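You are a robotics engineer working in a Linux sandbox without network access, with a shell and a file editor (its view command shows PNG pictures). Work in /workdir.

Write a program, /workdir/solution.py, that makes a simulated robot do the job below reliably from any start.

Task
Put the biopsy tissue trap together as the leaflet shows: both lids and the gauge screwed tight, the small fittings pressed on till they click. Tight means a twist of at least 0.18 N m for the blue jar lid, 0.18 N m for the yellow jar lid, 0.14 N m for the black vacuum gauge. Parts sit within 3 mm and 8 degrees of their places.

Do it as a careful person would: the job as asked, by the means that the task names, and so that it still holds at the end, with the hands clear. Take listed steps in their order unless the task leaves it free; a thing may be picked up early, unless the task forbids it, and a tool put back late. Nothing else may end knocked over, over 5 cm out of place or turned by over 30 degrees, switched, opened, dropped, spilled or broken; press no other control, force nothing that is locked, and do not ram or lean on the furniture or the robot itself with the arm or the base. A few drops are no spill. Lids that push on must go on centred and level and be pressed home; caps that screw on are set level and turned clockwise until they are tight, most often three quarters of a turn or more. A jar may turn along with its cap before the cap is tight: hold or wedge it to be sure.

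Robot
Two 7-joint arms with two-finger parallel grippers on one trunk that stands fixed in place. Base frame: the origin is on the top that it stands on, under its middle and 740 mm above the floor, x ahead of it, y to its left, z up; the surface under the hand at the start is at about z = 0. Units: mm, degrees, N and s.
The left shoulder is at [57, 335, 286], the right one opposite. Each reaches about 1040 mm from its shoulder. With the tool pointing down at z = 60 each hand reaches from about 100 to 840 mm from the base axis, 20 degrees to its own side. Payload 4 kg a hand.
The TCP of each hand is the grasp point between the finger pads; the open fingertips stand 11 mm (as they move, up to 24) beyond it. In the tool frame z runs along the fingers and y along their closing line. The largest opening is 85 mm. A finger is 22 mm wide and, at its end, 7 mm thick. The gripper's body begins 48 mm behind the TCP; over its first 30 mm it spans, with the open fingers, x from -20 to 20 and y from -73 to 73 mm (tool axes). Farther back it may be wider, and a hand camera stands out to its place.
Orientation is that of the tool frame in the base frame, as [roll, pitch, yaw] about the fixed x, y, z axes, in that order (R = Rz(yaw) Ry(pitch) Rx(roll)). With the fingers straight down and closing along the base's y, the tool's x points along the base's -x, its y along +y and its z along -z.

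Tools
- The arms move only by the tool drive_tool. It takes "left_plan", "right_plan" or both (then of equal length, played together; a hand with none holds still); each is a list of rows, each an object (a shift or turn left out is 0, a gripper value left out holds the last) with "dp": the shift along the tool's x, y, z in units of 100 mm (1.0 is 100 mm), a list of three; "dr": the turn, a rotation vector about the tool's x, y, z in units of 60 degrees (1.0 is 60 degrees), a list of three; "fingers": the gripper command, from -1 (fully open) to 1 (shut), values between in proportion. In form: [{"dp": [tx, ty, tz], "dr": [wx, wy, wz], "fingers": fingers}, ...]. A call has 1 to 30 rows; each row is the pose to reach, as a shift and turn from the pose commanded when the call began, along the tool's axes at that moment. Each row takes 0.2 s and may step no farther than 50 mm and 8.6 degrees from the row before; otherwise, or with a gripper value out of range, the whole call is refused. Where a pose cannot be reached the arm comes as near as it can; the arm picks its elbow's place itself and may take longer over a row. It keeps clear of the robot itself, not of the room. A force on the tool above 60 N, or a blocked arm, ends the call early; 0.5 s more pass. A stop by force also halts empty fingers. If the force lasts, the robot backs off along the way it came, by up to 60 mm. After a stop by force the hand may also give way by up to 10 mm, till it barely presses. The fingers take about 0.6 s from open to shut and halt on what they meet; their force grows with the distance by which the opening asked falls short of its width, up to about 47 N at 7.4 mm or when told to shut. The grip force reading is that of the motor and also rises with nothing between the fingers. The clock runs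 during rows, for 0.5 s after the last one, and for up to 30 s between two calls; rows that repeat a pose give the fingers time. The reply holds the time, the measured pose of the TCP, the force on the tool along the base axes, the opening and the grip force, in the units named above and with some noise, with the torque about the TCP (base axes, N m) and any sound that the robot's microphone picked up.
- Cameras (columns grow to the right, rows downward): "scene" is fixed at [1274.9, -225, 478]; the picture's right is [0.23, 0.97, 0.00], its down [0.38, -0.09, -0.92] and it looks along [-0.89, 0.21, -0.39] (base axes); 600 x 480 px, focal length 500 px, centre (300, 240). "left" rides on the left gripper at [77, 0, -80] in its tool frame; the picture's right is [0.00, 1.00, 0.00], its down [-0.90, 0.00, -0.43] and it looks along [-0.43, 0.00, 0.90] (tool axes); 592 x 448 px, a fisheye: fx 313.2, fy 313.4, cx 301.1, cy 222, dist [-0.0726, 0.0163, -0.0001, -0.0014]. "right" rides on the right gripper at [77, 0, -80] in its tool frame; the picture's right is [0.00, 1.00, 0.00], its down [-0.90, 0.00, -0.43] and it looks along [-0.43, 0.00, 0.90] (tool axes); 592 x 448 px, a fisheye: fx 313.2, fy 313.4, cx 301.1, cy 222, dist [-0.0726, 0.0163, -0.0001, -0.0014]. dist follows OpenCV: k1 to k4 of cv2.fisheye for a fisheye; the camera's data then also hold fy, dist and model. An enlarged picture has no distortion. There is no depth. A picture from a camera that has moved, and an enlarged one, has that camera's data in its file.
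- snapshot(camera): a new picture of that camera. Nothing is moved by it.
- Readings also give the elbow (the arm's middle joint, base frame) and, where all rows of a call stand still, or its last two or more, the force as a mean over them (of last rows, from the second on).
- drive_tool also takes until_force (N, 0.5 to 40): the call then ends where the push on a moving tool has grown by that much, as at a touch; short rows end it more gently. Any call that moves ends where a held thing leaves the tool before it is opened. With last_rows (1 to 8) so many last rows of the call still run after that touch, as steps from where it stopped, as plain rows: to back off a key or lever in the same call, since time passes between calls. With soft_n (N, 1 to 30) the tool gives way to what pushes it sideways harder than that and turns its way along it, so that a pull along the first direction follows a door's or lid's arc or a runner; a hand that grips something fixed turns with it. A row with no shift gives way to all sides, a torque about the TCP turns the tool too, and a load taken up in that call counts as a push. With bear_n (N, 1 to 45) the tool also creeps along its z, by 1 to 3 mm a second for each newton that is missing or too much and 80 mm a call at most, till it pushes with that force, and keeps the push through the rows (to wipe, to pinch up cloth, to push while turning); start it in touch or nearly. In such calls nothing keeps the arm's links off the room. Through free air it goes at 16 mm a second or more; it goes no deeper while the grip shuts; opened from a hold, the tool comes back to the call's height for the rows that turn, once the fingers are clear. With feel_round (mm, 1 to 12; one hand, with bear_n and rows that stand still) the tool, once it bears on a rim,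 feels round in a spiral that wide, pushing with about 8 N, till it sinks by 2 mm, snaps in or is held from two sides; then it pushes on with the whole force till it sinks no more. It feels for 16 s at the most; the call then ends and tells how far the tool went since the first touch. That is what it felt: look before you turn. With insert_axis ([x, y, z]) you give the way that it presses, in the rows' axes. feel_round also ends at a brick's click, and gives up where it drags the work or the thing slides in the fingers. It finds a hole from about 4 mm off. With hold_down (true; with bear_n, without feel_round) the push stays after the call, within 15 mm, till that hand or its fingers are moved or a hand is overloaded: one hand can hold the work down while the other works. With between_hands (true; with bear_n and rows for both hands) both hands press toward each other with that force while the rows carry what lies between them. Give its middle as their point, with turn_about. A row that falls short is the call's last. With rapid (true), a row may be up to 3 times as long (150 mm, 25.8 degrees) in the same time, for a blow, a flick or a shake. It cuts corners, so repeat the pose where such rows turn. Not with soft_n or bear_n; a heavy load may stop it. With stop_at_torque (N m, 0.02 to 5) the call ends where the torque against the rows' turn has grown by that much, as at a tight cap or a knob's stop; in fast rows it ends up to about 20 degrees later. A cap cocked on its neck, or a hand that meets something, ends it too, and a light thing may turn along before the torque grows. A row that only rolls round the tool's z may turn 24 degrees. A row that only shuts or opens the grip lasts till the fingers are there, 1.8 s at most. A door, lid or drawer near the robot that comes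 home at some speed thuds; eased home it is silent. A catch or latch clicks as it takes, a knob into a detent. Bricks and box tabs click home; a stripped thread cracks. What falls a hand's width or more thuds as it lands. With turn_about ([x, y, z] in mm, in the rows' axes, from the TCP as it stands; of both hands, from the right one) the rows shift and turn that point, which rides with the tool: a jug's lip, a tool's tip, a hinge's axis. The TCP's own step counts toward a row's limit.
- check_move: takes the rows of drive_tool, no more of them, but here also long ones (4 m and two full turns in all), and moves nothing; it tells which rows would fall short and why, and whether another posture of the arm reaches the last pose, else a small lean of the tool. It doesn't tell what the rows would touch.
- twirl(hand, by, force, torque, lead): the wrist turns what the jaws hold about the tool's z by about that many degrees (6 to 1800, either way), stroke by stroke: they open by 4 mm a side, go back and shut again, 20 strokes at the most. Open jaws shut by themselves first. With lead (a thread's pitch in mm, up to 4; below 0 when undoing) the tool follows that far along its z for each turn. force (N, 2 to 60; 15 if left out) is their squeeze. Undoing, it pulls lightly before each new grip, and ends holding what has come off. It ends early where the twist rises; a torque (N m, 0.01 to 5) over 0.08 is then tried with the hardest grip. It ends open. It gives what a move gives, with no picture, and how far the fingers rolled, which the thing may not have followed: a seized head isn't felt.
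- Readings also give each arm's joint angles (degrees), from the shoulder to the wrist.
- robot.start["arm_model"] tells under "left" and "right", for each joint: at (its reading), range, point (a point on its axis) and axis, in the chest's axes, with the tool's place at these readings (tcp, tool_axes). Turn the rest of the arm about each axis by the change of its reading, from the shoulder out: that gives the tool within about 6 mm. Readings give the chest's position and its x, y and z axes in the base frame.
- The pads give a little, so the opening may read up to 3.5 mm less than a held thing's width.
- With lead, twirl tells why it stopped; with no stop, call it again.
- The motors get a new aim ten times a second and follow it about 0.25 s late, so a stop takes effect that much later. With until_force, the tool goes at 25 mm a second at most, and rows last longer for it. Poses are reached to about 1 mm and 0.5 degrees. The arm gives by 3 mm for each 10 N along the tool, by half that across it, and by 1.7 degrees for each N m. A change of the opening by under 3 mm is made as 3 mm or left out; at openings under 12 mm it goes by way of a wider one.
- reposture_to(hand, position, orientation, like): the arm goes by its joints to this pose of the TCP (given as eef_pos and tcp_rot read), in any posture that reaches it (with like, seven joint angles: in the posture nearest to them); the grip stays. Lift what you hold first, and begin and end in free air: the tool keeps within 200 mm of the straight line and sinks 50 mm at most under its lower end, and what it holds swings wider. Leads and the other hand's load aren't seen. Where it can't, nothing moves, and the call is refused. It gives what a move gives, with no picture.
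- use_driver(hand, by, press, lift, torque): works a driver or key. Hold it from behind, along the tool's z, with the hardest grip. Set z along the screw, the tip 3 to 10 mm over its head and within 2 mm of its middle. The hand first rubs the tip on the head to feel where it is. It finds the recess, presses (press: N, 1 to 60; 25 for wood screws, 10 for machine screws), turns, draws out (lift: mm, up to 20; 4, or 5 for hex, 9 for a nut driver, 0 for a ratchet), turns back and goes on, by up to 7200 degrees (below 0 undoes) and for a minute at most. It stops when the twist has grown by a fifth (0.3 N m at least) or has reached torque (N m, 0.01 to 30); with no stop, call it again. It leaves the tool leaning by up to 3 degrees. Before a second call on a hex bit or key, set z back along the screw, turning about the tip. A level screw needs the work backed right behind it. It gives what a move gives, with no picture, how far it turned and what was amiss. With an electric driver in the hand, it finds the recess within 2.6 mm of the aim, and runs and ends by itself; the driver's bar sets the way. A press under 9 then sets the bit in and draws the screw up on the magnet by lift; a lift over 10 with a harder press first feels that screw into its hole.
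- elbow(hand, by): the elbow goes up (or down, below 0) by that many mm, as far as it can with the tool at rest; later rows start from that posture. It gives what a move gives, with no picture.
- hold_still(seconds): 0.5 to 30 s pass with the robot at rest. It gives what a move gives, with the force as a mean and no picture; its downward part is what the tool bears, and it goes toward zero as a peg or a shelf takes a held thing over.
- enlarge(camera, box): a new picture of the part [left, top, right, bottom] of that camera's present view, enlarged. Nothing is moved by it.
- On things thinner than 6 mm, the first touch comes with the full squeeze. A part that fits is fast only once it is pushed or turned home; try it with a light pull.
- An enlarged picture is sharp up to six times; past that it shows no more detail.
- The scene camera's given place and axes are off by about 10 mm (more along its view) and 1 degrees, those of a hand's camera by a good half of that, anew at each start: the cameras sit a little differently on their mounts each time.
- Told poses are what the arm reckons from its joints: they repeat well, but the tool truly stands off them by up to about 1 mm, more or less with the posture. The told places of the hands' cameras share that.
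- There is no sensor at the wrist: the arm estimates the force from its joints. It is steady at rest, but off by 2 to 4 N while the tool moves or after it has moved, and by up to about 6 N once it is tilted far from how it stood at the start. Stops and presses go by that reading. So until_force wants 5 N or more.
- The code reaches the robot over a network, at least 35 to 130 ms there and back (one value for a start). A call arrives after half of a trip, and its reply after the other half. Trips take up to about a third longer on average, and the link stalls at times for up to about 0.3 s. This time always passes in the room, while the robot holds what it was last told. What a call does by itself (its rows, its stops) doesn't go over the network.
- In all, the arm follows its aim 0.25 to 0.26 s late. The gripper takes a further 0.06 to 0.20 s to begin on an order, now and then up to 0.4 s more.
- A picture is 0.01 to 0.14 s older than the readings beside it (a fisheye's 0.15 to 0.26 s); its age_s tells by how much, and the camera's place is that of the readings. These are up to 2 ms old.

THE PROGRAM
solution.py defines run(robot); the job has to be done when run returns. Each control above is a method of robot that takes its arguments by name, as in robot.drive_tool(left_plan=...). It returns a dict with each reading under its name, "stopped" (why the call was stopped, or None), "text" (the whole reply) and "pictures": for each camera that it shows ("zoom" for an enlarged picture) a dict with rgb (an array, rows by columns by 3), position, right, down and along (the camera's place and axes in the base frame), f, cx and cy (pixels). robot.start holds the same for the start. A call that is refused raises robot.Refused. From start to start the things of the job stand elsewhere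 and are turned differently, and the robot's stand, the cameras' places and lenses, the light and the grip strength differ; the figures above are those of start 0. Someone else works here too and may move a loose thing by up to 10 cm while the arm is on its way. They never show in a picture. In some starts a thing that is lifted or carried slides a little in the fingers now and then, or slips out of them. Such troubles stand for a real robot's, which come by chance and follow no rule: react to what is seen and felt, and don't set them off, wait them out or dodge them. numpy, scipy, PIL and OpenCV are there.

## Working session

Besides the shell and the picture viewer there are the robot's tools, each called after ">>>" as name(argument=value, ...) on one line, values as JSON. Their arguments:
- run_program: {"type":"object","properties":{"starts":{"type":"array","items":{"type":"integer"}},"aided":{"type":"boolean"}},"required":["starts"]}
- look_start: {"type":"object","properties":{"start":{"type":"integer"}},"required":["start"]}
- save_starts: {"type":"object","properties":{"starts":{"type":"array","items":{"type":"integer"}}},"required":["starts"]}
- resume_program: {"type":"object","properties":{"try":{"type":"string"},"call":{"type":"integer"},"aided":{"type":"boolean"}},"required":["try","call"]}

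Start 0 reads:
clock: 0.0
left_eef_pos: [453.7, 299.6, 285.8]
left_tcp_rot: [-180.0, 0.1, -180.0]
left_ft_force: [0.0, 0.0, 0.0]
left_moment: [0.0, 0.0, 0.0]
left_opening: 85.1
left_finger_force: 0.0
left_joint angles: [-33.0, 20.2, -50.9, 94.1, 16.2, 73.5, 159.2]
left_elbow: [173.0, 413.1, 683.2]
right_eef_pos: [452.7, -82.9, 256.3]
right_tcp_rot: [-180.0, 0.1, 179.9]
right_ft_force: [0.0, 0.0, 0.0]
right_moment: [0.0, 0.0, 0.0]
right_opening: 85.1
right_finger_force: 0.1
right_joint angles: [13.7, 26.2, -28.0, 85.5, 12.7, 71.4, 136.6]
right_elbow: [240.2, -292.1, 665.2]
chest position: [-0.0, 0.0, 285.8]
chest axes: [[1.0, 0.0002, 0.0], [-0.0002, 1.0, 0.0], [0.0, 0.0, 1.0]]
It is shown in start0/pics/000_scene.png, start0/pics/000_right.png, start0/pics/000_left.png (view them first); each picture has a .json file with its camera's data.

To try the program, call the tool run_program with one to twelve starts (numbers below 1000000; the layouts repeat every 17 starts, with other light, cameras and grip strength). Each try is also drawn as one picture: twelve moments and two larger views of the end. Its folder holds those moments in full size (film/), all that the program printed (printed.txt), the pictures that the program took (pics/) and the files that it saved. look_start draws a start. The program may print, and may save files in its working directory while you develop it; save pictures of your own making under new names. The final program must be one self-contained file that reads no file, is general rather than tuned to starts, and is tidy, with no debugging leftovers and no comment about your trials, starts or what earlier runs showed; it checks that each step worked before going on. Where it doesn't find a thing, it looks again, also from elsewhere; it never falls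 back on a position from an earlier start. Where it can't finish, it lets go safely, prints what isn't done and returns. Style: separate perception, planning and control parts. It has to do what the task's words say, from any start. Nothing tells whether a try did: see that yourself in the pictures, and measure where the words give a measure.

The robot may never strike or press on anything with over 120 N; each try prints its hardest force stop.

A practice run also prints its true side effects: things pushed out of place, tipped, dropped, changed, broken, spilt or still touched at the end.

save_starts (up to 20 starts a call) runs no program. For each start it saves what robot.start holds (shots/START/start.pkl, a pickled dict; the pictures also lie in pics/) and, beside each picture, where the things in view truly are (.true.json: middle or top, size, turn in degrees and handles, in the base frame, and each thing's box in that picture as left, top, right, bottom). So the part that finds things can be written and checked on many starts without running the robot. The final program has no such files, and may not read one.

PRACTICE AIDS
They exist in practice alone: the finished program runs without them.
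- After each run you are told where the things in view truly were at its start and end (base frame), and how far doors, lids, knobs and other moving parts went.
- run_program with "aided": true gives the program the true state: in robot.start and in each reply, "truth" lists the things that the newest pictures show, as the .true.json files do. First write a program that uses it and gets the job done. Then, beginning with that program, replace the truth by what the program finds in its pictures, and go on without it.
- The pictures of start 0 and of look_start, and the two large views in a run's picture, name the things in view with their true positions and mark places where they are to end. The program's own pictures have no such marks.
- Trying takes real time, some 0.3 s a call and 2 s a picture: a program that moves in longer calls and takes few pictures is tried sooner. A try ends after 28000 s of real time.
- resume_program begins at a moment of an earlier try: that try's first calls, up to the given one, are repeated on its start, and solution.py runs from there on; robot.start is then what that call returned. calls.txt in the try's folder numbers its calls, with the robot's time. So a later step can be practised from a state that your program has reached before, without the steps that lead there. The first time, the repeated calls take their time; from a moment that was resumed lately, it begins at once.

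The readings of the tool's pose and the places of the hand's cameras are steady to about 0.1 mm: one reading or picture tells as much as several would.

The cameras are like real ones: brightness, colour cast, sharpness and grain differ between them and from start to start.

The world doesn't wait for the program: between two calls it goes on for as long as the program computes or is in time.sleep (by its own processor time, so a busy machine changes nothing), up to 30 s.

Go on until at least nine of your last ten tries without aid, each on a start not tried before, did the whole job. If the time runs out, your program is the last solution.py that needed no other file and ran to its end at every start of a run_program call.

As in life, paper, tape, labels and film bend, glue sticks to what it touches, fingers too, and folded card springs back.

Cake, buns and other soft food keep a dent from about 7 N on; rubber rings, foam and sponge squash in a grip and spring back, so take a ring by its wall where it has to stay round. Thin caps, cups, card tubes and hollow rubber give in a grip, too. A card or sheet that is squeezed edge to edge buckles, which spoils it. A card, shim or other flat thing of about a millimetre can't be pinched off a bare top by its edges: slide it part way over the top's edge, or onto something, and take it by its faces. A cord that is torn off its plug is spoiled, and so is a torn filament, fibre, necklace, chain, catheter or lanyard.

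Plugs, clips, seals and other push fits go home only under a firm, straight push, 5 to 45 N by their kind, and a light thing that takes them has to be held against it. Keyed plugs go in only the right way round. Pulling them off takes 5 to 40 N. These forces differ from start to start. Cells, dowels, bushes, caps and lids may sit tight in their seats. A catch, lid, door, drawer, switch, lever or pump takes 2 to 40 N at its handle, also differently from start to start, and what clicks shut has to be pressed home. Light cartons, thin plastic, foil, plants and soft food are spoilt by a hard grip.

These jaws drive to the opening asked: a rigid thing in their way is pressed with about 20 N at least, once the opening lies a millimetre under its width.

```bash
cd /workdir; ls -laR . | head -50; for f in start0/pics/*.json; do echo $f; cat $f; echo; done; nproc; free -g; python3 -c "import cv2, scipy, numpy; print(cv2.__version__, scipy.__version__, numpy.__version__)"; pip list 2>/dev/null
```

```text
.:
total 16
drwxr-xr-x  4 agent agent 4096 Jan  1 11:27 .
drwxr-xr-x 22 root  root  4096 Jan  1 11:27 ..
drwxr-xr-x  2 agent agent 4096 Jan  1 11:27 pics
drwxr-xr-x  3 agent agent 4096 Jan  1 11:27 start0

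./pics:
total 8
drwxr-xr-x 2 agent agent 4096 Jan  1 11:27 .
drwxr-xr-x 4 agent agent 4096 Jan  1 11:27 ..

./start0:
total 12
drwxr-xr-x 3 agent agent 4096 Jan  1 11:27 .
drwxr-xr-x 4 agent agent 4096 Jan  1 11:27 ..
drwxr-xr-x 2 agent agent 4096 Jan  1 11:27 pics

./start0/pics:
total 1124
drwxr-xr-x 2 agent agent   4096 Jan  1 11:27 .
drwxr-xr-x 3 agent agent   4096 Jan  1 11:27 ..
-rw-r--r-- 1 agent agent    271 Jan  1  1970 000_left.json
-rw-r--r-- 1 agent agent 318304 Jan  1  1970 000_left.png
-rw-r--r-- 1 agent agent    272 Jan  1  1970 000_right.json
-rw-r--r-- 1 agent agent 359865 Jan  1  1970 000_right.png
-rw-r--r-- 1 agent agent    195 Jan  1  1970 000_scene.json
-rw-r--r-- 1 agent agent 449149 Jan  1  1970 000_scene.png
start0/pics/000_left.json
{"position": [376.9, 299.5, 365.7], "right": [0.0011, 1.0, -0.001], "down": [0.9022, -0.0006, 0.4313], "along": [0.4313, -0.0014, -0.9022], "f": 313.2, "cx": 301.1, "cy": 222.0, "fy": 313.4, "dist": [-0.0726, 0.0163, -0.0001, -0.0014], "model": "fisheye", "age_s": 0.235}
start0/pics/000_right.json
{"position": [375.9, -82.8, 336.1], "right": [0.0022, 1.0, -0.0008], "down": [0.9021, -0.0017, 0.4314], "along": [0.4314, -0.0016, -0.9021], "f": 313.2, "cx": 301.1, "cy": 222.0, "fy": 313.4, "dist": [-0.0726, 0.0163, -0.0001, -0.0014], "model": "fisheye", "age_s": 0.191}
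start0/pics/000_scene.json
{"position": [1274.9, -225.0, 478.0], "right": [0.2316, 0.9728, 0.0], "down": [0.3824, -0.091, -0.9195], "along": [-0.8945, 0.2129, -0.3931], "f": 500.0, "cx": 300.0, "cy": 240.0, "age_s": 0.086}
2
               total        used        free      shared  buff/cache   available
Mem:               3           0           3           0           0           3
Swap:              0           0           0
4.12.0 1.16.1 2.3.5
```

View /workdir/start0/pics/000_scene.png

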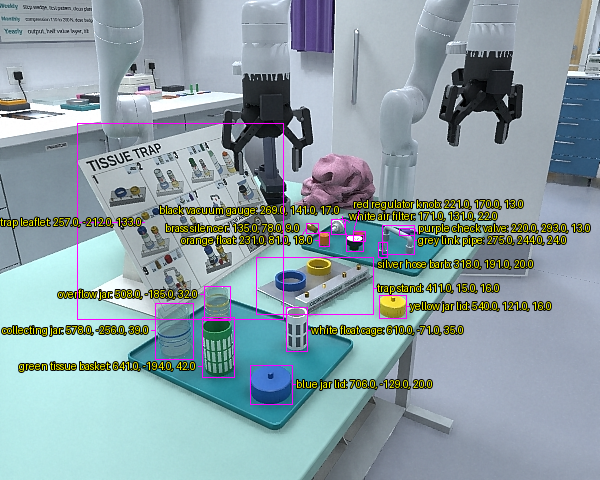

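View /workdir/start0/pics/000_right.png

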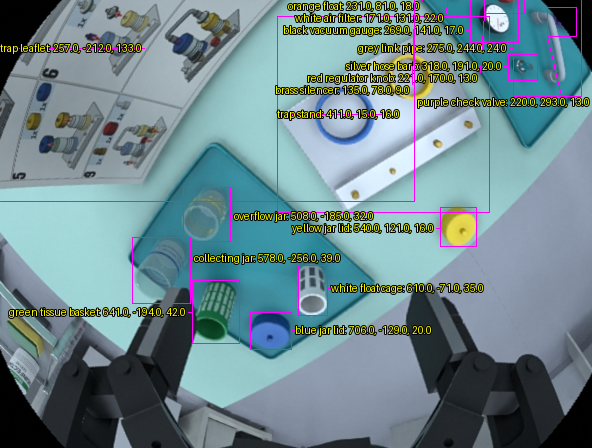

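View /workdir/start0/pics/000_left.png

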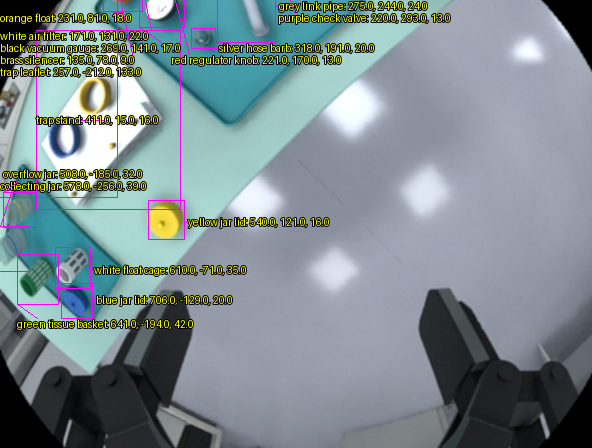

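>>> save_starts(starts=[0,1,2,3,4,5,6,7,8,9,10,11,12,13,14,15,16])

```text
shots/0: start.pkl, pics/000_scene.true.json, pics/000_right.true.json, pics/000_left.true.json
shots/1: start.pkl, pics/000_scene.true.json, pics/000_right.true.json, pics/000_left.true.json
shots/2: start.pkl, pics/000_scene.true.json, pics/000_right.true.json, pics/000_left.true.json
shots/3: start.pkl, pics/000_scene.true.json, pics/000_right.true.json, pics/000_left.true.json
shots/4: start.pkl, pics/000_scene.true.json, pics/000_right.true.json, pics/000_left.true.json
shots/5: start.pkl, pics/000_scene.true.json, pics/000_right.true.json, pics/000_left.true.json
shots/6: start.pkl, pics/000_scene.true.json, pics/000_right.true.json, pics/000_left.true.json
shots/7: start.pkl, pics/000_scene.true.json, pics/000_right.true.json, pics/000_left.true.json
shots/8: start.pkl, pics/000_scene.true.json, pics/000_right.true.json, pics/000_left.true.json
shots/9: start.pkl, pics/000_scene.true.json, pics/000_right.true.json, pics/000_left.true.json
shots/10: start.pkl, pics/000_scene.true.json, pics/000_right.true.json, pics/000_left.true.json
start 11: the simulator could not run this start; take another
shots/12: start.pkl, pics/000_scene.true.json, pics/000_right.true.json, pics/000_left.true.json
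shots/13: start.pkl, pics/000_scene.true.json, pics/000_right.true.json, pics/000_left.true.json
shots/14: start.pkl, pics/000_scene.true.json, pics/000_right.true.json, pics/000_left.true.json
shots/15: start.pkl, pics/000_scene.true.json, pics/000_right.true.json, pics/000_left.true.json
shots/16: start.pkl, pics/000_scene.true.json, pics/000_right.true.json, pics/000_left.true.json
```

```bash
cd /workdir; cat > solution.py <<'EOF'
import numpy as np
from PIL import Image
def run(robot):
    print({k:(v if k!='pictures' else list(v)) for k,v in robot.start.items()})
    for i,b in enumerate([[70,115,290,325],[75,120,185,220],[165,120,275,220],[90,200,200,300],[180,190,290,290],[250,240,390,330],[295,200,435,280],[140,275,320,415]]):
        r=robot.enlarge(camera='scene',box=b)
        print(r['text'], r['pictures']['zoom']['rgb'].shape, {k:v for k,v in r['pictures']['zoom'].items() if k!='rgb'})
EOF
```

```text
(no output)
```

>>> run_program(starts=[0], aided=true)

```text
start 0: the program ran to its end; ended at 1 s after 8 calls; force stops 0; side effects: none; picture: runs/002_start0/film.png
truly, at the start (base frame, mm): trap stand middle [411.0, 15.0, 16.0], turned 124.0 degrees; collecting jar middle [578.0, -256.0, 39.0], turned 135.0 degrees; overflow jar middle [508.0, -185.0, 32.0], turned 135.0 degrees; green tissue basket middle [641.0, -194.0, 42.0], turned 135.0 degrees; white float cage middle [610.0, -71.0, 35.0], turned 42.0 degrees; orange float middle [231.0, 81.0, 18.0], turned 135.0 degrees; grey link pipe middle [275.0, 244.0, 24.0], turned -164.0 degrees; blue jar lid middle [706.0, -129.0, 20.0], turned 135.0 degrees; yellow jar lid middle [540.0, 121.0, 16.0], turned -150.0 degrees; purple check valve middle [220.0, 293.0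, 13.0], turned -176.0 degrees; white air filter middle [171.0, 131.0, 22.0], turned 45.0 degrees; silver hose barb middle [318.0, 191.0, 20.0], turned 135.0 degrees; black vacuum gauge middle [269.0, 141.0, 17.0], turned 135.0 degrees; red regulator knob middle [221.0, 170.0, 13.0], turned 42.0 degrees; brass silencer middle [135.0, 78.0, 9.0], turned 25.0 degrees; trap leaflet middle [257.0, -212.0, 133.0], turned 139.0 degrees
truly, at the end (base frame, mm): trap stand middle [411.0, 15.0, 16.0], turned 124.0 degrees; collecting jar middle [578.0, -256.0, 39.0], turned 135.0 degrees; overflow jar middle [508.0, -185.0, 32.0], turned 135.0 degrees; green tissue basket middle [641.0, -194.0, 42.0], turned 135.0 degrees; white float cage middle [610.0, -71.0, 35.0], turned 42.0 degrees; orange float middle [231.0, 81.0, 18.0], turned 135.0 degrees; grey link pipe middle [275.0, 244.0, 24.0], turned -164.0 degrees; blue jar lid middle [706.0, -129.0, 20.0], turned 135.0 degrees; yellow jar lid middle [540.0, 121.0, 16.0], turned -150.0 degrees; purple check valve middle [220.0, 293.0, 13.0], turned -176.0 degrees; white air filter middle [171.0, 131.0, 22.0], turned 45.0 degrees; silver hose barb middle [318.0, 191.0, 20.0], turned 135.0 degrees; black vacuum gauge middle [269.0, 141.0, 17.0], turned 135.0 degrees; red regulator knob middle [221.0, 170.0, 13.0], turned 42.0 degrees; brass silencer middle [135.0, 78.0, 9.0], turned 25.0 degrees; trap leaflet middle [257.0, -212.0, 133.0], turned 139.0 degrees
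 False, False, False, False, False, False], 'tcp': [452.7, -83.0, -29.6], 'tool_axes': [[-1.0, 0.0012, -0.0013], [0.0012, 1.0, 0.0002], [0.0013, 0.0002, -1.0]]}}}
2.29 times; it has an f, cx and cy of its own (480, 600, 3) {'position': array([1274.9, -225. ,  478. ]), 'right': array([0.2316, 0.9728, 0.    ]), 'down': array([ 0.3824, -0.091 , -0.9195]), 'along': array([-0.8945,  0.2129, -0.3931]), 'f': 1143.0, 'cx': 574.3, 'cy': 285.7, 'age_s': 0.089}
4.80 times; it has an f, cx and cy of its own (480, 600, 3) {'position': array([1274.9, -225. ,  478. ]), 'right': array([0.2316, 0.9728, 0.    ]), 'down': array([ 0.3824, -0.091 , -0.9195]), 'along': array([-0.8945,  0.2129, -0.3931]), 'f': 2400.2, 'cx': 1116.0, 'cy': 576.0, 'age_s': 0.073}
4.80 times; it has an f, cx and cy of its own (480, 600, 3) {'position': array([1274.9, -225. ,  478. ]), 'right': array([0.2316, 0.9728, 0.    ]), 'down': array([ 0.3824, -0.091 , -0.9195]), 'along': array([-0.8945,  0.2129, -0.3931]), 'f': 2400.2, 'cx': 684.0, 'cy': 576.0, 'age_s': 0.103}
4.80 times; it has an f, cx and cy of its own (480, 600, 3) {'position': array([1274.9, -225. ,  478. ]), 'right': array([0.2316, 0.9728, 0.    ]), 'down': array([ 0.3824, -0.091 , -0.9195]), 'along': array([-0.8945,  0.2129, -0.3931]), 'f': 2400.2, 'cx': 1044.0, 'cy': 192.0, 'age_s': 0.099}
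4.80 times; it has an f, cx and cy of its own (480, 600, 3) {'position': array([1274.9, -225. ,  478. ]), 'right': array([0.2316, 0.9728, 0.    ]), 'down': array([ 0.3824, -0.091 , -0.9195]), 'along': array([-0.8945,  0.2129, -0.3931]), 'f': 2400.2, 'cx': 612.0, 'cy': 240.0, 'age_s': 0.096}
4.29 times; it has an f, cx and cy of its own (480, 600, 3) {'position': array([1274.9, -225. ,  478. ]), 'right': array([0.2316, 0.9728, 0.    ]), 'down': array([ 0.3824, -0.091 , -0.9195]), 'along': array([-0.8945,  0.2129, -0.3931]), 'f': 2143.1, 'cx': 214.3, 'cy': 47.1, 'age_s': 0.103}
4.29 times; it has an f, cx and cy of its own (480, 600, 3) {'position': array([1274.9, -225. ,  478. ]), 'right': array([0.2316, 0.9728, 0.    ]), 'down': array([ 0.3824, -0.091 , -0.9195]), 'along': array([-0.8945,  0.2129, -0.3931]), 'f': 2143.1, 'cx': 21.4, 'cy': 240.0, 'age_s': 0.077}
3.33 times; it has an f, cx and cy of its own (480, 600, 3) {'position': array([1274.9, -225. ,  478. ]), 'right': array([0.2316, 0.9728, 0.    ]), 'down': array([ 0.3824, -0.091 , -0.9195]), 'along': array([-0.8945,  0.2129, -0.3931]), 'f': 1666.8, 'cx': 533.3, 'cy': -110.0, 'age_s': 0.094}
```

```bash
cd /workdir; ls -R runs | head -60; cat runs/002_start0/printed.txt | head -c 14000; cat runs/002_start0/calls.txt
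```

```text
runs:
002_start0

runs/002_start0:
calls.txt
film
film.png
pics
printed.txt
solution.py

runs/002_start0/film:
00_0s.png
01_0s.png
02_0s.png
03_0s.png
04_0s.png
05_0s.png
06_1s.png
07_1s.png
08_1s.png
09_1s.png
10_1s.png
11_1s.png

runs/002_start0/pics:
000_left.json
000_left.png
000_right.json
000_right.png
000_scene.json
000_scene.png
001_zoom.json
001_zoom.png
002_zoom.json
002_zoom.png
003_zoom.json
003_zoom.png
004_zoom.json
004_zoom.png
005_zoom.json
005_zoom.png
006_zoom.json
006_zoom.png
007_zoom.json
007_zoom.png
008_zoom.json
008_zoom.png
{'stopped': None, 'text': 'clock: 0.0\nleft_eef_pos: [453.7, 299.6, 285.8]\nleft_tcp_rot: [-180.0, 0.1, -180.0]\nleft_ft_force: [0.0, 0.0, 0.0]\nleft_moment: [0.0, 0.0, 0.0]\nleft_opening: 85.1\nleft_finger_force: 0.0\nleft_joint angles: [-33.0, 20.2, -50.9, 94.1, 16.2, 73.5, 159.2]\nleft_elbow: [173.0, 413.1, 683.2]\nright_eef_pos: [452.7, -82.9, 256.3]\nright_tcp_rot: [-180.0, 0.1, 179.9]\nright_ft_force: [0.0, 0.0, 0.0]\nright_moment: [0.0, 0.0, 0.0]\nright_opening: 85.1\nright_finger_force: 0.1\nright_joint angles: [13.7, 26.2, -28.0, 85.5, 12.7, 71.4, 136.6]\nright_elbow: [240.2, -292.1, 665.2]\nchest position: [-0.0, 0.0, 285.8]\nchest axes: [[1.0, 0.0002, 0.0], [-0.0002, 1.0, 0.0], [0.0, 0.0, 1.0]]', 'clock': 0.0, 'left_eef_pos': [453.7, 299.6, 285.8], 'left_tcp_rot': [-180.0, 0.1, -180.0], 'left_ft_force': [0.0, 0.0, 0.0], 'left_moment': [0.0, 0.0, 0.0], 'left_opening': 85.1, 'left_finger_force': 0.0, 'left_joint angles': [-33.0, 20.2, -50.9, 94.1, 16.2, 73.5, 159.2], 'left_elbow': [173.0, 413.1, 683.2], 'right_eef_pos': [452.7, -82.9, 256.3], 'right_tcp_rot': [-180.0, 0.1, 179.9], 'right_ft_force': [0.0, 0.0, 0.0], 'right_moment': [0.0, 0.0, 0.0], 'right_opening': 85.1, 'right_finger_force': 0.1, 'right_joint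 angles': [13.7, 26.2, -28.0, 85.5, 12.7, 71.4, 136.6], 'right_elbow': [240.2, -292.1, 665.2], 'chest position': [-0.0, 0.0, 285.8], 'chest axes': [[1.0, 0.0002, 0.0], [-0.0002, 1.0, 0.0], [0.0, 0.0, 1.0]], 'truth': [{'name': 'trap stand', 'centre': [411.0, 15.0, 16.0], 'size': [200.0, 132.0, 31.0], 'yaw': 124.0, 'tilt': 0, 'foot_top_z': [0.0, 31.0]}, {'name': 'collecting jar', 'centre': [578.0, -256.0, 39.0], 'size': [50.0, 50.0, 70.0], 'yaw': 135.0, 'tilt': 0, 'foot_top_z': [4.0, 74.0]}, {'name': 'overflow jar', 'centre': [508.0, -185.0, 32.0], 'size': [40.0, 40.0, 56.0], 'yaw': 135.0, 'tilt': 0, 'foot_top_z': [4.0, 60.0]}, {'name': 'green tissue basket', 'centre': [641.0, -194.0, 42.0], 'size': [42.0, 42.0, 75.0], 'yaw': 135.0, 'tilt': 0, 'foot_top_z': [4.0, 79.0]}, {'name': 'white float cage', 'centre': [610.0, -71.0, 35.0], 'size': [32.0, 32.0, 61.0], 'yaw': 42.0, 'tilt': 0, 'foot_top_z': [4.0, 65.0]}, {'name': 'orange float', 'centre': [231.0, 81.0, 18.0], 'size': [24.0, 24.0, 28.0], 'yaw': 135.0, 'tilt': 0, 'foot_top_z': [4.0, 32.0]}, {'name': 'grey link pipe', 'centre': [275.0, 244.0, 24.0], 'size': [101.0, 17.0, 41.0], 'yaw': -164.0, 'tilt': 0, 'foot_top_z': [4.0, 45.0]}, {'name': 'blue jar lid', 'centre': [706.0, -129.0, 20.0], 'size': [56.0, 56.0, 31.0], 'yaw': 135.0, 'tilt': 0, 'foot_top_z': [4.0, 35.0]}, {'name': 'yellow jar lid', 'centre': [540.0, 121.0, 16.0], 'size': [46.0, 46.0, 31.0], 'yaw': -150.0, 'tilt': 0, 'foot_top_z': [0.0, 31.0]}, {'name': 'purple check valve', 'centre': [220.0, 293.0, 13.0], 'size': [18.0, 18.0, 33.0], 'yaw': -176.0, 'tilt': 90, 'foot_top_z': [0.0, 26.0]}, {'name': 'white air filter', 'centre': [171.0, 131.0, 22.0], 'size': [36.0, 36.0, 47.0], 'yaw': 45.0, 'tilt': 90, 'foot_top_z': [-3.0, 47.0]}, {'name': 'silver hose barb', 'centre':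 [318.0, 191.0, 20.0], 'size': [18.0, 18.0, 32.0], 'yaw': 135.0, 'tilt': 0, 'foot_top_z': [4.0, 36.0]}, {'name': 'black vacuum gauge', 'centre': [269.0, 141.0, 17.0], 'size': [38.0, 38.0, 26.0], 'yaw': 135.0, 'tilt': 0, 'foot_top_z': [4.0, 30.0]}, {'name': 'red regulator knob', 'centre': [221.0, 170.0, 13.0], 'size': [26.0, 26.0, 18.0], 'yaw': 42.0, 'tilt': 0, 'foot_top_z': [4.0, 22.0]}, {'name': 'brass silencer', 'centre': [135.0, 78.0, 9.0], 'size': [18.0, 18.0, 28.0], 'yaw': 25.0, 'tilt': 96, 'foot_top_z': [-2.0, 19.0]}, {'name': 'trap leaflet', 'centre': [257.0, -212.0, 133.0], 'size': [420.0, 193.0, 265.0], 'yaw': 139.0, 'tilt': 0, 'foot_top_z': [0.0, 265.0]}], 'pictures': ['scene', 'right', 'left'], 'arm_model': {'left': {'at': [-32.97, 20.15, -50.89, 94.07, 16.23, 73.47, 159.15], 'range': [[-175.0, 175.0], [-126.0, 126.0], [-175.0, 175.0], [2.0, 145.0], [-175.0, 175.0], [-117.0, 117.0], [-175.0, 175.0]], 'point': [[60.0, 330.0, -128.3], [57.1, 334.5, 0.0], [114.4, 379.3, 197.5], [173.5, 412.9, 396.7], [358.6, 335.9, 339.4], [453.5, 299.6, 309.3], [453.6, 299.5, 141.9]], 'axis': [[0.0, 0.0, -1.0], [-0.5443, 0.8389, 0.0], [0.289, 0.1875, 0.9388], [0.2677, 0.9257, -0.2673], [0.8963, -0.3411, -0.2834], [0.3559, 0.9345, 0.0008], [0.0013, 0.0003, -1.0]], 'slides': [False, False, False, False, False, False, False], 'tcp': [453.8, 299.5, -0.2], 'tool_axes': [[-1.0, 0.0, -0.0013], [0.0, 1.0, 0.0003], [0.0013, 0.0003, -1.0]]}, 'right': {'at': [13.71, 26.24, -28.01, 85.48, 12.7, 71.36, 136.61], 'range': [[-175.0, 175.0], [-126.0, 126.0], [-175.0, 175.0], [2.0, 145.0], [-175.0, 175.0], [-117.0, 117.0], [-175.0, 175.0]], 'point': [[60.0, -330.0, -128.3], [61.3, -335.2, 0.0], [153.2, -319.4, 188.7], [239.6, -292.5, 378.8], [379.4, -152.2, 313.7], [452.4, -83.2, 279.9], [452.5,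 -83.0, 112.5]], 'axis': [[0.0, 0.0, 1.0], [-0.237, 0.9715, 0.0], [-0.4295, -0.1048, -0.8969], [-0.6184, 0.7579, 0.2076], [-0.6899, -0.6501, 0.3185], [-0.686, 0.7276, -0.0007], [-0.0013, -0.0002, 1.0]], 'slides': [False, False, False, False, False, False, False], 'tcp': [452.7, -83.0, -29.6], 'tool_axes': [[-1.0, 0.0012, -0.0013], [0.0012, 1.0, 0.0002], [0.0013, 0.0002, -1.0]]}}}
2.29 times; it has an f, cx and cy of its own (480, 600, 3) {'position': array([1274.9, -225. ,  478. ]), 'right': array([0.2316, 0.9728, 0.    ]), 'down': array([ 0.3824, -0.091 , -0.9195]), 'along': array([-0.8945,  0.2129, -0.3931]), 'f': 1143.0, 'cx': 574.3, 'cy': 285.7, 'age_s': 0.089}
4.80 times; it has an f, cx and cy of its own (480, 600, 3) {'position': array([1274.9, -225. ,  478. ]), 'right': array([0.2316, 0.9728, 0.    ]), 'down': array([ 0.3824, -0.091 , -0.9195]), 'along': array([-0.8945,  0.2129, -0.3931]), 'f': 2400.2, 'cx': 1116.0, 'cy': 576.0, 'age_s': 0.073}
4.80 times; it has an f, cx and cy of its own (480, 600, 3) {'position': array([1274.9, -225. ,  478. ]), 'right': array([0.2316, 0.9728, 0.    ]), 'down': array([ 0.3824, -0.091 , -0.9195]), 'along': array([-0.8945,  0.2129, -0.3931]), 'f': 2400.2, 'cx': 684.0, 'cy': 576.0, 'age_s': 0.103}
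4.80 times; it has an f, cx and cy of its own (480, 600, 3) {'position': array([1274.9, -225. ,  478. ]), 'right': array([0.2316, 0.9728, 0.    ]), 'down': array([ 0.3824, -0.091 , -0.9195]), 'along': array([-0.8945,  0.2129, -0.3931]), 'f': 2400.2, 'cx': 1044.0, 'cy': 192.0, 'age_s': 0.099}
4.80 times; it has an f, cx and cy of its own (480, 600, 3) {'position': array([1274.9, -225. ,  478. ]), 'right': array([0.2316, 0.9728, 0.    ]), 'down': array([ 0.3824, -0.091 , -0.9195]), 'along': array([-0.8945,  0.2129, -0.3931]), 'f': 2400.2, 'cx': 612.0, 'cy': 240.0, 'age_s': 0.096}
4.29 times; it has an f, cx and cy of its own (480, 600, 3) {'position': array([1274.9, -225. ,  478. ]), 'right': array([0.2316, 0.9728, 0.    ]), 'down': array([ 0.3824, -0.091 , -0.9195]), 'along': array([-0.8945,  0.2129, -0.3931]), 'f': 2143.1, 'cx': 214.3, 'cy': 47.1, 'age_s': 0.103}
4.29 times; it has an f, cx and cy of its own (480, 600, 3) {'position': array([1274.9, -225. ,  478. ]), 'right': array([0.2316, 0.9728, 0.    ]), 'down': array([ 0.3824, -0.091 , -0.9195]), 'along': array([-0.8945,  0.2129, -0.3931]), 'f': 2143.1, 'cx': 21.4, 'cy': 240.0, 'age_s': 0.077}
3.33 times; it has an f, cx and cy of its own (480, 600, 3) {'position': array([1274.9, -225. ,  478. ]), 'right': array([0.2316, 0.9728, 0.    ]), 'down': array([ 0.3824, -0.091 , -0.9195]), 'along': array([-0.8945,  0.2129, -0.3931]), 'f': 1666.8, 'cx': 533.3, 'cy': -110.0, 'age_s': 0.094}
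1 0.1 s enlarge
2 0.2 s enlarge
3 0.3 s enlarge
4 0.5 s enlarge
5 0.6 s enlarge
6 0.8 s enlarge
7 0.9 s enlarge
8 1.0 s enlarge
```

View /workdir/runs/002_start0/pics/001_zoom.png

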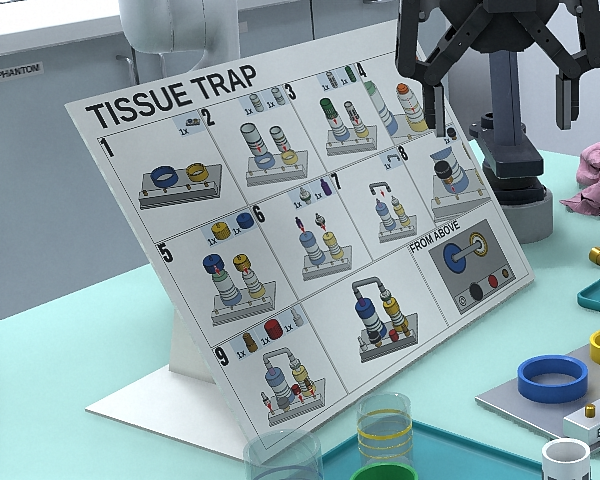

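View /workdir/runs/002_start0/pics/006_zoom.png

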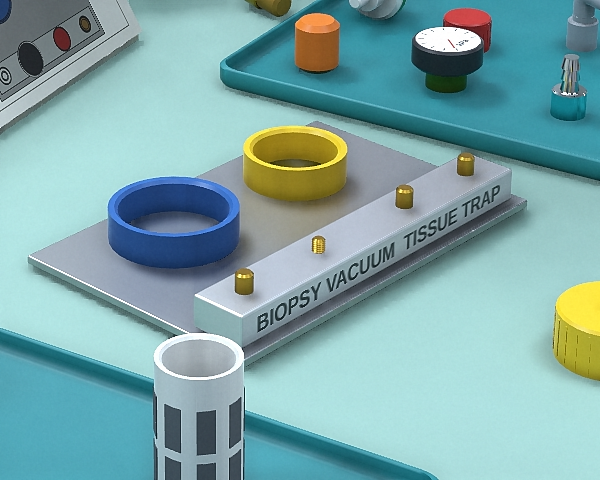

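View /workdir/runs/002_start0/pics/007_zoom.png

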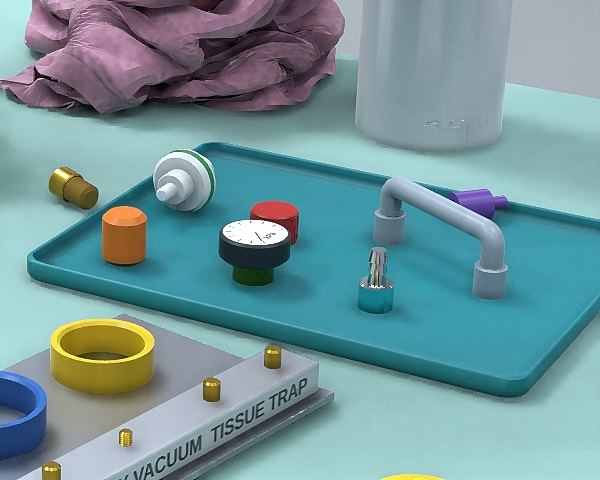

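View /workdir/runs/002_start0/pics/008_zoom.png

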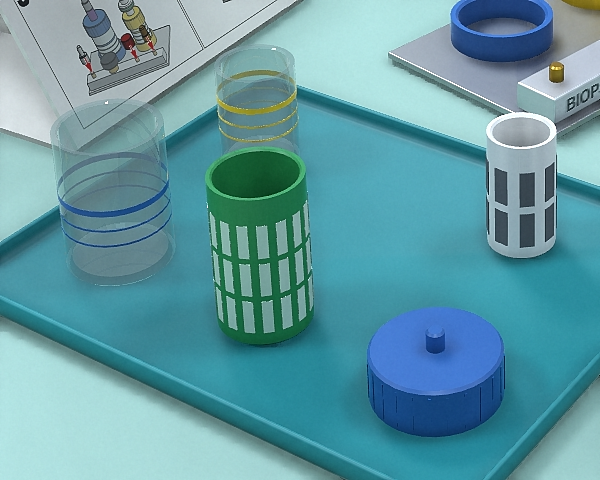

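View /workdir/runs/002_start0/film.png

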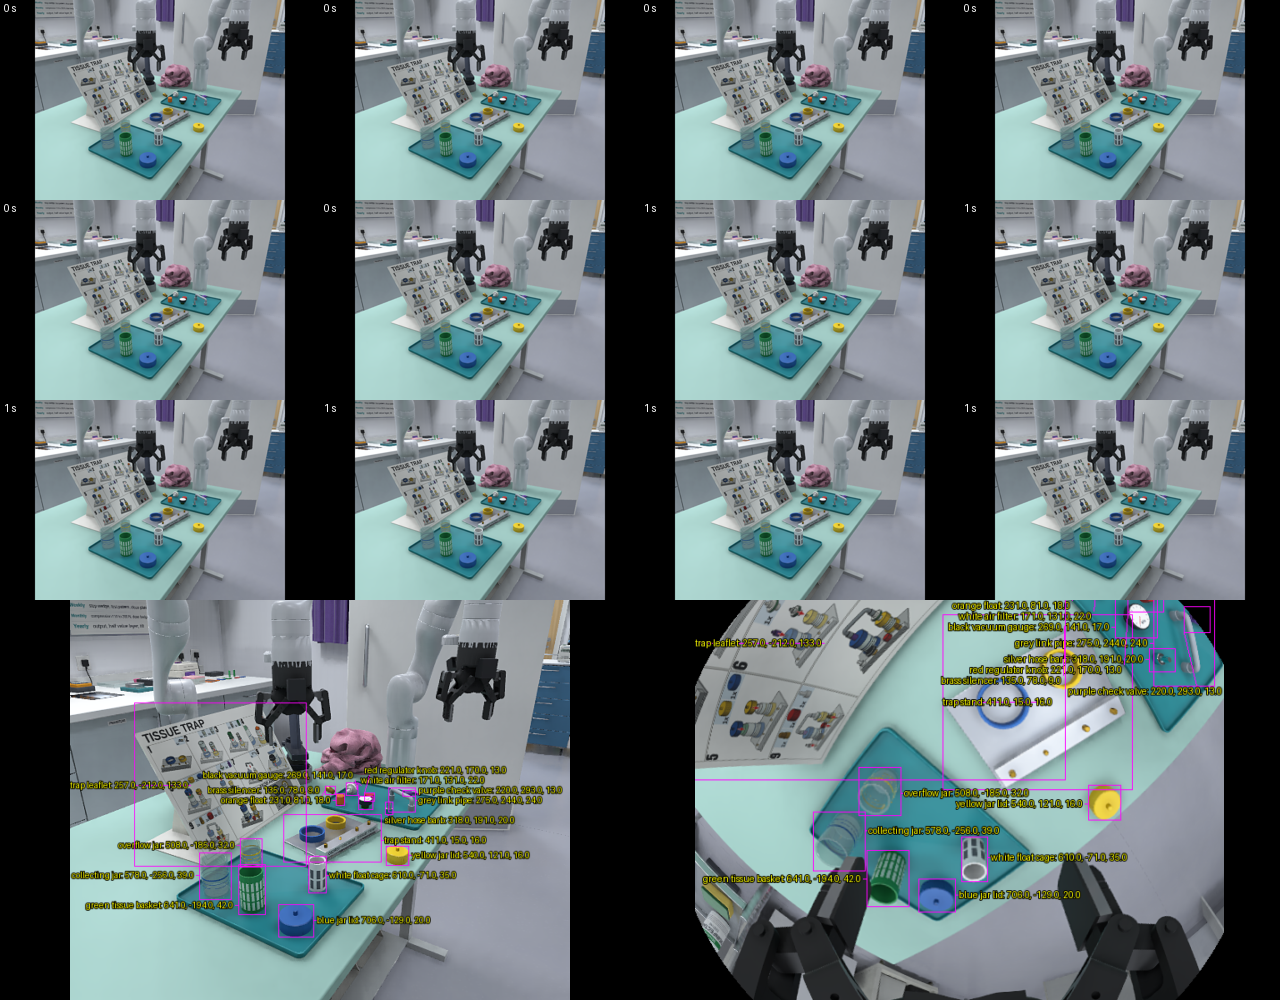

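```bash
cd /workdir; ls shots/0 shots/0/pics; cat > /tmp/t.py <<'EOF'
import json,glob,pickle,numpy as np
from PIL import Image
ims=[]
for s in range(17):
    try:
        st=pickle.load(open(f'shots/{s}/start.pkl','rb'))
    except Exception as e: continue
    T={}
    for c in ['scene','right','left']:
        d=json.load(open(f'shots/{s}/pics/000_{c}.true.json'))
        if s==0 and c=='scene': print(str(d)[:1200])
        L=d if isinstance(d,list) else d.get('things',d)
        for t in L: T[t['name']]=t
    print('---',s, st['left_eef_pos'],st['right_eef_pos'],st['right_tcp_rot'], st['pictures']['scene']['position'], st['pictures']['scene']['f'], st['chest position'])
    print('; '.join(f"{n.split()[-1]} {[int(v) for v in t['centre']]} y{t['yaw']:.0f}"+(f" T{t['tilt']}" if t['tilt'] else '') for n,t in T.items()))
    ims.append(st['pictures']['scene']['rgb'])
for k in range(0,16,4):
    m=np.vstack([np.hstack(ims[k:k+2]),np.hstack(ims[k+2:k+4])])
    Image.fromarray(m).save(f'/tmp/m{k//4}.png')
EOF
python3 /tmp/t.py
```

```text
shots/0:
pics
start.pkl

shots/0/pics:
000_left.json
000_left.png
000_left.true.json
000_right.json
000_right.png
000_right.true.json
000_scene.json
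000_scene.png
000_scene.true.json
{'time_s': 0.0, 'things': [{'name': 'trap stand', 'centre': [411.0, 15.0, 16.0], 'size': [200.0, 132.0, 31.0], 'yaw': 124.0, 'tilt': 0, 'foot_top_z': [0.0, 31.0], 'box': [256, 257, 373, 314]}, {'name': 'collecting jar', 'centre': [578.0, -256.0, 39.0], 'size': [50.0, 50.0, 70.0], 'yaw': 135.0, 'tilt': 0, 'foot_top_z': [4.0, 74.0], 'box': [155, 303, 193, 359]}, {'name': 'overflow jar', 'centre': [508.0, -185.0, 32.0], 'size': [40.0, 40.0, 56.0], 'yaw': 135.0, 'tilt': 0, 'foot_top_z': [4.0, 60.0], 'box': [204, 286, 230, 320]}, {'name': 'green tissue basket', 'centre': [641.0, -194.0, 42.0], 'size': [42.0, 42.0, 75.0], 'yaw': 135.0, 'tilt': 0, 'foot_top_z': [4.0, 79.0], 'box': [202, 317, 234, 377]}, {'name': 'white float cage', 'centre': [610.0, -71.0, 35.0], 'size': [32.0, 32.0, 61.0], 'yaw': 42.0, 'tilt': 0, 'foot_top_z': [4.0, 65.0], 'box': [286, 307, 307, 351]}, {'name': 'orange float', 'centre': [231.0, 81.0, 18.0], 'size': [24.0, 24.0, 28.0], 'yaw': 135.0, 'tilt': 0, 'foot_top_z': [4.0, 32.0], 'box': [319, 232, 329, 246]}, {'name': 'grey link pipe', 'centre': [275.0, 244.0, 24.0], 'size': [101.0, 17.0, 41.0], 'yaw': -164.0, 'tilt': 0, 'foot_top_z': [4.0, 45.0], 'box': [382, 225,
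--- 0 [453.7, 299.6, 285.8] [452.7, -82.9, 256.3] [-180.0, 0.1, 179.9] [1274.9 -225.   478. ] 500.0 [-0.0, 0.0, 285.8]
stand [411, 15, 16] y124; jar [578, -256, 39] y135; jar [508, -185, 32] y135; basket [641, -194, 42] y135; cage [610, -71, 35] y42; float [231, 81, 18] y135; pipe [275, 244, 24] y-164; lid [706, -129, 20] y135; lid [540, 121, 16] y-150; valve [220, 293, 13] y-176 T90; filter [171, 131, 22] y45 T90; barb [318, 191, 20] y135; gauge [269, 141, 17] y135; knob [221, 170, 13] y42; silencer [135, 78, 9] y25 T96; leaflet [257, -212, 133] y139
--- 1 [477.8, 260.0, 273.4] [432.4, -155.9, 306.5] [-180.0, 0.0, 180.0] [1283.9 -429.2  535.2] 462.5 [0.1, -0.2, 285.7]
stand [421, 12, 16] y126; jar [585, -231, 39] y132; jar [518, -157, 32] y132; basket [650, -173, 42] y132; cage [575, -108, 35] y52; float [231, 81, 18] y135; pipe [283, 259, 24] y8; lid [719, -111, 20] y132; lid [455, 151, 16] y-145; valve [171, 62, 9] y-133 T90; filter [188, 195, 22] y133 T90; barb [318, 191, 20] y135; gauge [269, 141, 17] y135; knob [226, 166, 13] y-52; silencer [116, 94, 9] y93 T96; leaflet [245, -195, 133] y132
--- 2 [475.0, 263.8, 341.3] [442.0, -127.8, 286.8] [-180.0, 0.1, 180.0] [2418.1  895.3  904. ] 512.3 [-0.0, 0.1, 285.8]
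stand [436, 35, 16] y-55; jar [168, -154, 39] y45; jar [239, -83, 32] y45; basket [231, -216, 42] y45; cage [341, -53, 31] y147; float [505, 194, 18] y45; pipe [793, 120, 20] y-113; lid [296, -281, 20] y45; lid [575, -73, 16] y123; valve [617, 266, 13] y-93 T90; filter [560, 340, 19] y168 T61; barb [615, 106, 20] y45; gauge [566, 156, 17] y45; knob [519, 291, 9] y-138; silencer [589, 235, 13] y136 T96; leaflet [287, 241, 133] y45
--- 3 [522.8, 346.6, 264.9] [451.8, -85.4, 314.9] [179.8, 0.0, 179.8] [1361.8 -400.1  513.4] 453.3 [-0.0, 0.1, 286.0]
stand [488, 53, 16] y-131; jar [578, -256, 39] y135; jar [508, -185, 32] y135; basket [641, -194, 42] y135; cage [571, -95, 35] y9; float [231, 81, 18] y135; pipe [338, 292, 23] y30 T3; lid [706, -129, 20] y135; lid [629, -25, 20] y-19; valve [315, 364, 9] y41 T90; filter [268, 303, 22] y-83 T90; barb [318, 191, 20] y135; gauge [269, 141, 17] y135; knob [160, 73, 9] y-20; silencer [225, 187, 13] y57 T96; leaflet [250, -187, 133] y134
--- 4 [500.3, 401.5, 328.1] [451.3, -88.7, 271.9] [179.9, 0.0, -179.9] [2950.2 -702.  1503.1] 659.4 [-0.2, 0.0, 285.9]
stand [468, 57, 16] y14; jar [590, -237, 39] y133; jar [521, -165, 32] y133; basket [654, -177, 42] y133; cage [585, -104, 35] y133; float [228, 87, 18] y134; pipe [348, 301, 23] y-91 T3; lid [721, -113, 20] y133; lid [640, -77, 20] y28; valve [296, 322, 13] y-85 T90; filter [126, 80, 18] y120 T90; barb [318, 195, 20] y134; gauge [268, 147, 17] y134; silencer [244, 310, 13] y174 T96; leaflet [288, -236, 133] y141; tray [623, -138, 6] y133
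--- 5 [535.7, 410.6, 270.4] [465.7, -577.4, 326.4] [-179.9, 0.0, 180.0] [1987.4 -883.6  984.3] 659.4 [0.1, 0.1, 285.9]Traceback (most recent call last):
  File "/tmp/t.py", line 15, in <module>
    print('; '.join(f"{n.split()[-1]} {[int(v) for v in t['centre']]} y{t['yaw']:.0f}"+(f" T{t['tilt']}" if t['tilt'] else '') for n,t in T.items()))
          ~~~~~~~~~^^^^^^^^^^^^^^^^^^^^^^^^^^^^^^^^^^^^^^^^^^^^^^^^^^^^^^^^^^^^^^^^^^^^^^^^^^^^^^^^^^^^^^^^^^^^^^^^^^^^^^^^^^^^^^^^^^^^^^^^^^^^^^^^^
  File "/tmp/t.py", line 15, in <genexpr>
    print('; '.join(f"{n.split()[-1]} {[int(v) for v in t['centre']]} y{t['yaw']:.0f}"+(f" T{t['tilt']}" if t['tilt'] else '') for n,t in T.items()))
                                                                        ~^^^^^^^
KeyError: 'yaw'
```

```bash
cd /workdir; cat > /tmp/t.py <<'EOF'
import json,glob,pickle,numpy as np
from PIL import Image
ims=[]
for s in range(17):
    try:
        st=pickle.load(open(f'shots/{s}/start.pkl','rb'))
    except Exception as e: continue
    T={}
    for c in ['scene','right','left']:
        d=json.load(open(f'shots/{s}/pics/000_{c}.true.json'))
        L=d['things']
        for t in L: T[t['name']]=t
    ims.append(st['pictures']['scene']['rgb'])
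    if s<5: continue
    print('---',s, st['left_eef_pos'],st['right_eef_pos'], st['pictures']['scene']['position'], st['pictures']['scene']['f'])
    print('; '.join((f"{n.split()[-1]} {[int(v) for v in t['centre']]} y{t['yaw']:.0f}"+(f" T{t['tilt']}" if t['tilt'] else '')) if 'yaw' in t else str(t) for n,t in T.items()).replace(', ',','))
for k in range(0,16,4):
    m=np.vstack([np.hstack(ims[k:k+2]),np.hstack(ims[k+2:k+4])])
    Image.fromarray(m).save(f'/tmp/m{k//4}.png')
EOF
python3 /tmp/t.py
```

```text
--- 5 [535.7, 410.6, 270.4] [465.7, -577.4, 326.4] [1987.4 -883.6  984.3] 659.4
stand [490,30,16] y43; jar [578,-256,39] y135; jar [508,-185,32] y135; basket [641,-194,42] y135; cage [570,-123,35] y135; float [265,95,18] y133; pipe [291,331,23] y-19 T3; lid [706,-129,20] y135; lid [646,-78,20] y-170; valve [169,182,13] y-88 T90; filter [319,245,22] y146 T90; barb [357,202,20] y133; gauge [306,154,17] y133; knob [119,136,9] y58; silencer [212,255,13] y-112 T96; {'name': 'sponge','centre': [764.0,-679.0,80.0],'corners': [[763.0,-733.0,67.0],[814.0,-659.0,67.0],[765.0,-625.0,67.0],[714.0,-698.0,81.0]],'top_z': 96.0}
--- 6 [428.0, 336.1, 330.8] [449.6, -94.8, 258.0] [1675.7 -742.3  484.3] 542.8
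stand [476,70,16] y136; jar [578,-256,39] y135; jar [508,-185,32] y135; basket [641,-194,42] y135; cage [533,-107,35] y96; float [231,81,18] y135; pipe [365,305,23] y98 T3; lid [706,-129,20] y135; lid [646,-57,20] y-158; valve [265,267,13] y-23 T90; filter [150,189,22] y149 T90; barb [318,191,20] y135; gauge [269,141,17] y135; knob [109,106,9] y109; silencer [247,195,13] y93 T96; leaflet [297,-247,133] y127
--- 7 [446.5, 309.2, 343.2] [446.1, -112.1, 322.4] [1648.3 -595.8  703.1] 556.5
stand [441,40,16] y-33; jar [564,-248,39] y130; jar [500,-171,32] y130; basket [631,-192,42] y130; cage [543,-100,35] y21; float [241,93,18] y137; pipe [287,368,23] y-76 T3; lid [702,-133,20] y130; lid [638,-56,20] y130; valve [140,98,9] y-129 T90; filter [115,172,22] y-92 T90; barb [325,207,20] y137; gauge [277,156,17] y137; knob [161,222,13] y-56; silencer [224,208,13] y15 T96; leaflet [236,-176,133] y134
--- 8 [458.0, 292.1, 283.2] [514.0, -176.4, 256.9] [1305.8 -501.   504.9] 446.3
stand [441,47,16] y-104; jar [546,-278,39] y134; jar [477,-205,32] y134; basket [610,-217,42] y134; cage [516,-162,35] y132; float [195,45,18] y135; pipe [279,299,23] y-29 T3; lid [677,-153,20] y134; lid [594,-50,20] y170; valve [127,42,9] y129 T90; filter [102,139,28] y135; barb [283,156,20] y135; gauge [233,106,17] y135; knob [201,155,13] y-169; silencer [147,124,13] y137 T96; tray [578,-178,6] y134
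--- 9 [462.5, 285.6, 300.1] [438.9, -138.5, 262.9] [1677.8 -295.6 1498.7] 659.4
stand [436,17,16] y72; jar [578,-256,39] y135; jar [508,-185,32] y135; basket [641,-194,42] y135; cage [534,-136,35] y-39; float [231,81,18] y135; pipe [287,259,24] y85; lid [706,-129,20] y135; lid [622,-37,20] y169; valve [224,211,13] y4 T90; filter [61,154,18] y43 T90; barb [318,191,20] y135; gauge [269,141,17] y135; knob [264,337,13] y-137; silencer [191,160,13] y-148 T96; leaflet [270,-195,133] y137
--- 10 [375.7, 264.6, 316.2] [452.3, -82.6, 315.0] [1598.  -281.5  898.2] 612.5
stand [437,33,16] y70; jar [574,-256,39] y134; jar [504,-184,32] y134; basket [637,-195,42] y134; cage [573,-102,35] y-41; float [231,81,18] y135; pipe [305,340,23] y-102 T3; lid [703,-131,20] y134; lid [634,-59,20] y134; valve [181,241,13] y24 T90; filter [80,127,18] y71 T90; barb [318,191,20] y135; gauge [269,141,17] y135; knob [344,284,13] y-165; silencer [284,204,13] y-85 T96; leaflet [252,-182,133] y137
--- 12 [432.2, 330.3, 255.5] [448.5, -101.3, 262.4] [-80.3   1.3 801.9] 247.1
stand [450,49,16] y84; jar [591,-234,39] y134; jar [522,-162,32] y134; basket [654,-173,42] y134; cage [542,-100,35] y92; float [231,81,18] y135; pipe [226,173,24] y35; lid [721,-109,20] y134; lid [651,-37,20] y134; valve [294,239,13] y-176 T90; filter [156,202,22] y-179 T90; barb [318,191,20] y135; gauge [269,141,17] y135; knob [234,305,13] y155; silencer [325,352,9] y80 T96; leaflet [222,-170,133] y137
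--- 13 [392.6, 239.2, 312.7] [375.3, -26.2, 316.5] [-97.2 -12.5 787.8] 231.1
stand [430,60,16] y60; jar [578,-256,39] y135; jar [508,-185,32] y135; basket [641,-194,42] y135; cage [583,-88,35] y-114; float [244,89,18] y134; pipe [337,243,24] y-48; lid [706,-129,20] y135; lid [635,-58,20] y135; valve [345,307,13] y110 T90; filter [152,184,28] y134; barb [333,198,20] y134; gauge [283,149,17] y134; knob [90,144,9] y118; silencer [275,291,13] y52 T96; leaflet [246,-199,133] y126
--- 14 [509.3, 408.4, 284.0] [374.2, -39.3, 277.9] [-699.4 3053.7 1080.7] 659.4
stand [427,24,16] y136; jar [569,-256,39] y134; jar [499,-185,32] y134; basket [632,-194,42] y134; cage [514,-122,35] y15; float [229,78,18] y134; pipe [305,339,23] y90 T3; lid [697,-130,20] y134; lid [512,146,16] y-36; valve [212,173,13] y46 T90; filter [173,224,22] y65 T90; barb [318,187,20] y134; gauge [268,138,17] y134; knob [192,137,13] y115; silencer [289,261,13] y40 T96; leaflet [268,-196,133] y133
--- 15 [471.0, 414.1, 342.5] [450.7, -90.4, 303.5] [1661.7 -298.2  699.2] 612.0
stand [454,49,16] y62; jar [564,-249,39] y132; jar [498,-175,32] y132; basket [630,-191,42] y132; cage [538,-102,35] y55; float [230,81,18] y135; pipe [296,351,25] y-180; lid [698,-129,20] y132; lid [634,-19,20] y87; valve [267,222,13] y-13 T90; filter [73,132,18] y138 T90; barb [318,191,20] y135; gauge [269,141,17] y135; knob [201,169,13] y54; silencer [366,250,13] y-132 T96; leaflet [294,-213,133] y135
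--- 16 [539.7, 454.4, 295.5] [450.2, -93.8, 268.3] [1327.6 -276.   585.8] 471.0
stand [479,50,16] y150; jar [578,-256,39] y135; jar [508,-185,32] y135; basket [641,-194,42] y135; cage [575,-91,35] y-109; float [231,81,18] y135; pipe [328,272,24] y135; lid [706,-129,20] y135; lid [635,-58,20] y135; valve [223,159,13] y119 T90; filter [197,233,22] y-117 T90; barb [318,191,20] y135; gauge [269,141,17] y135; knob [380,289,9] y-38; silencer [130,76,9] y-86 T96; leaflet [260,-215,133] y137
```

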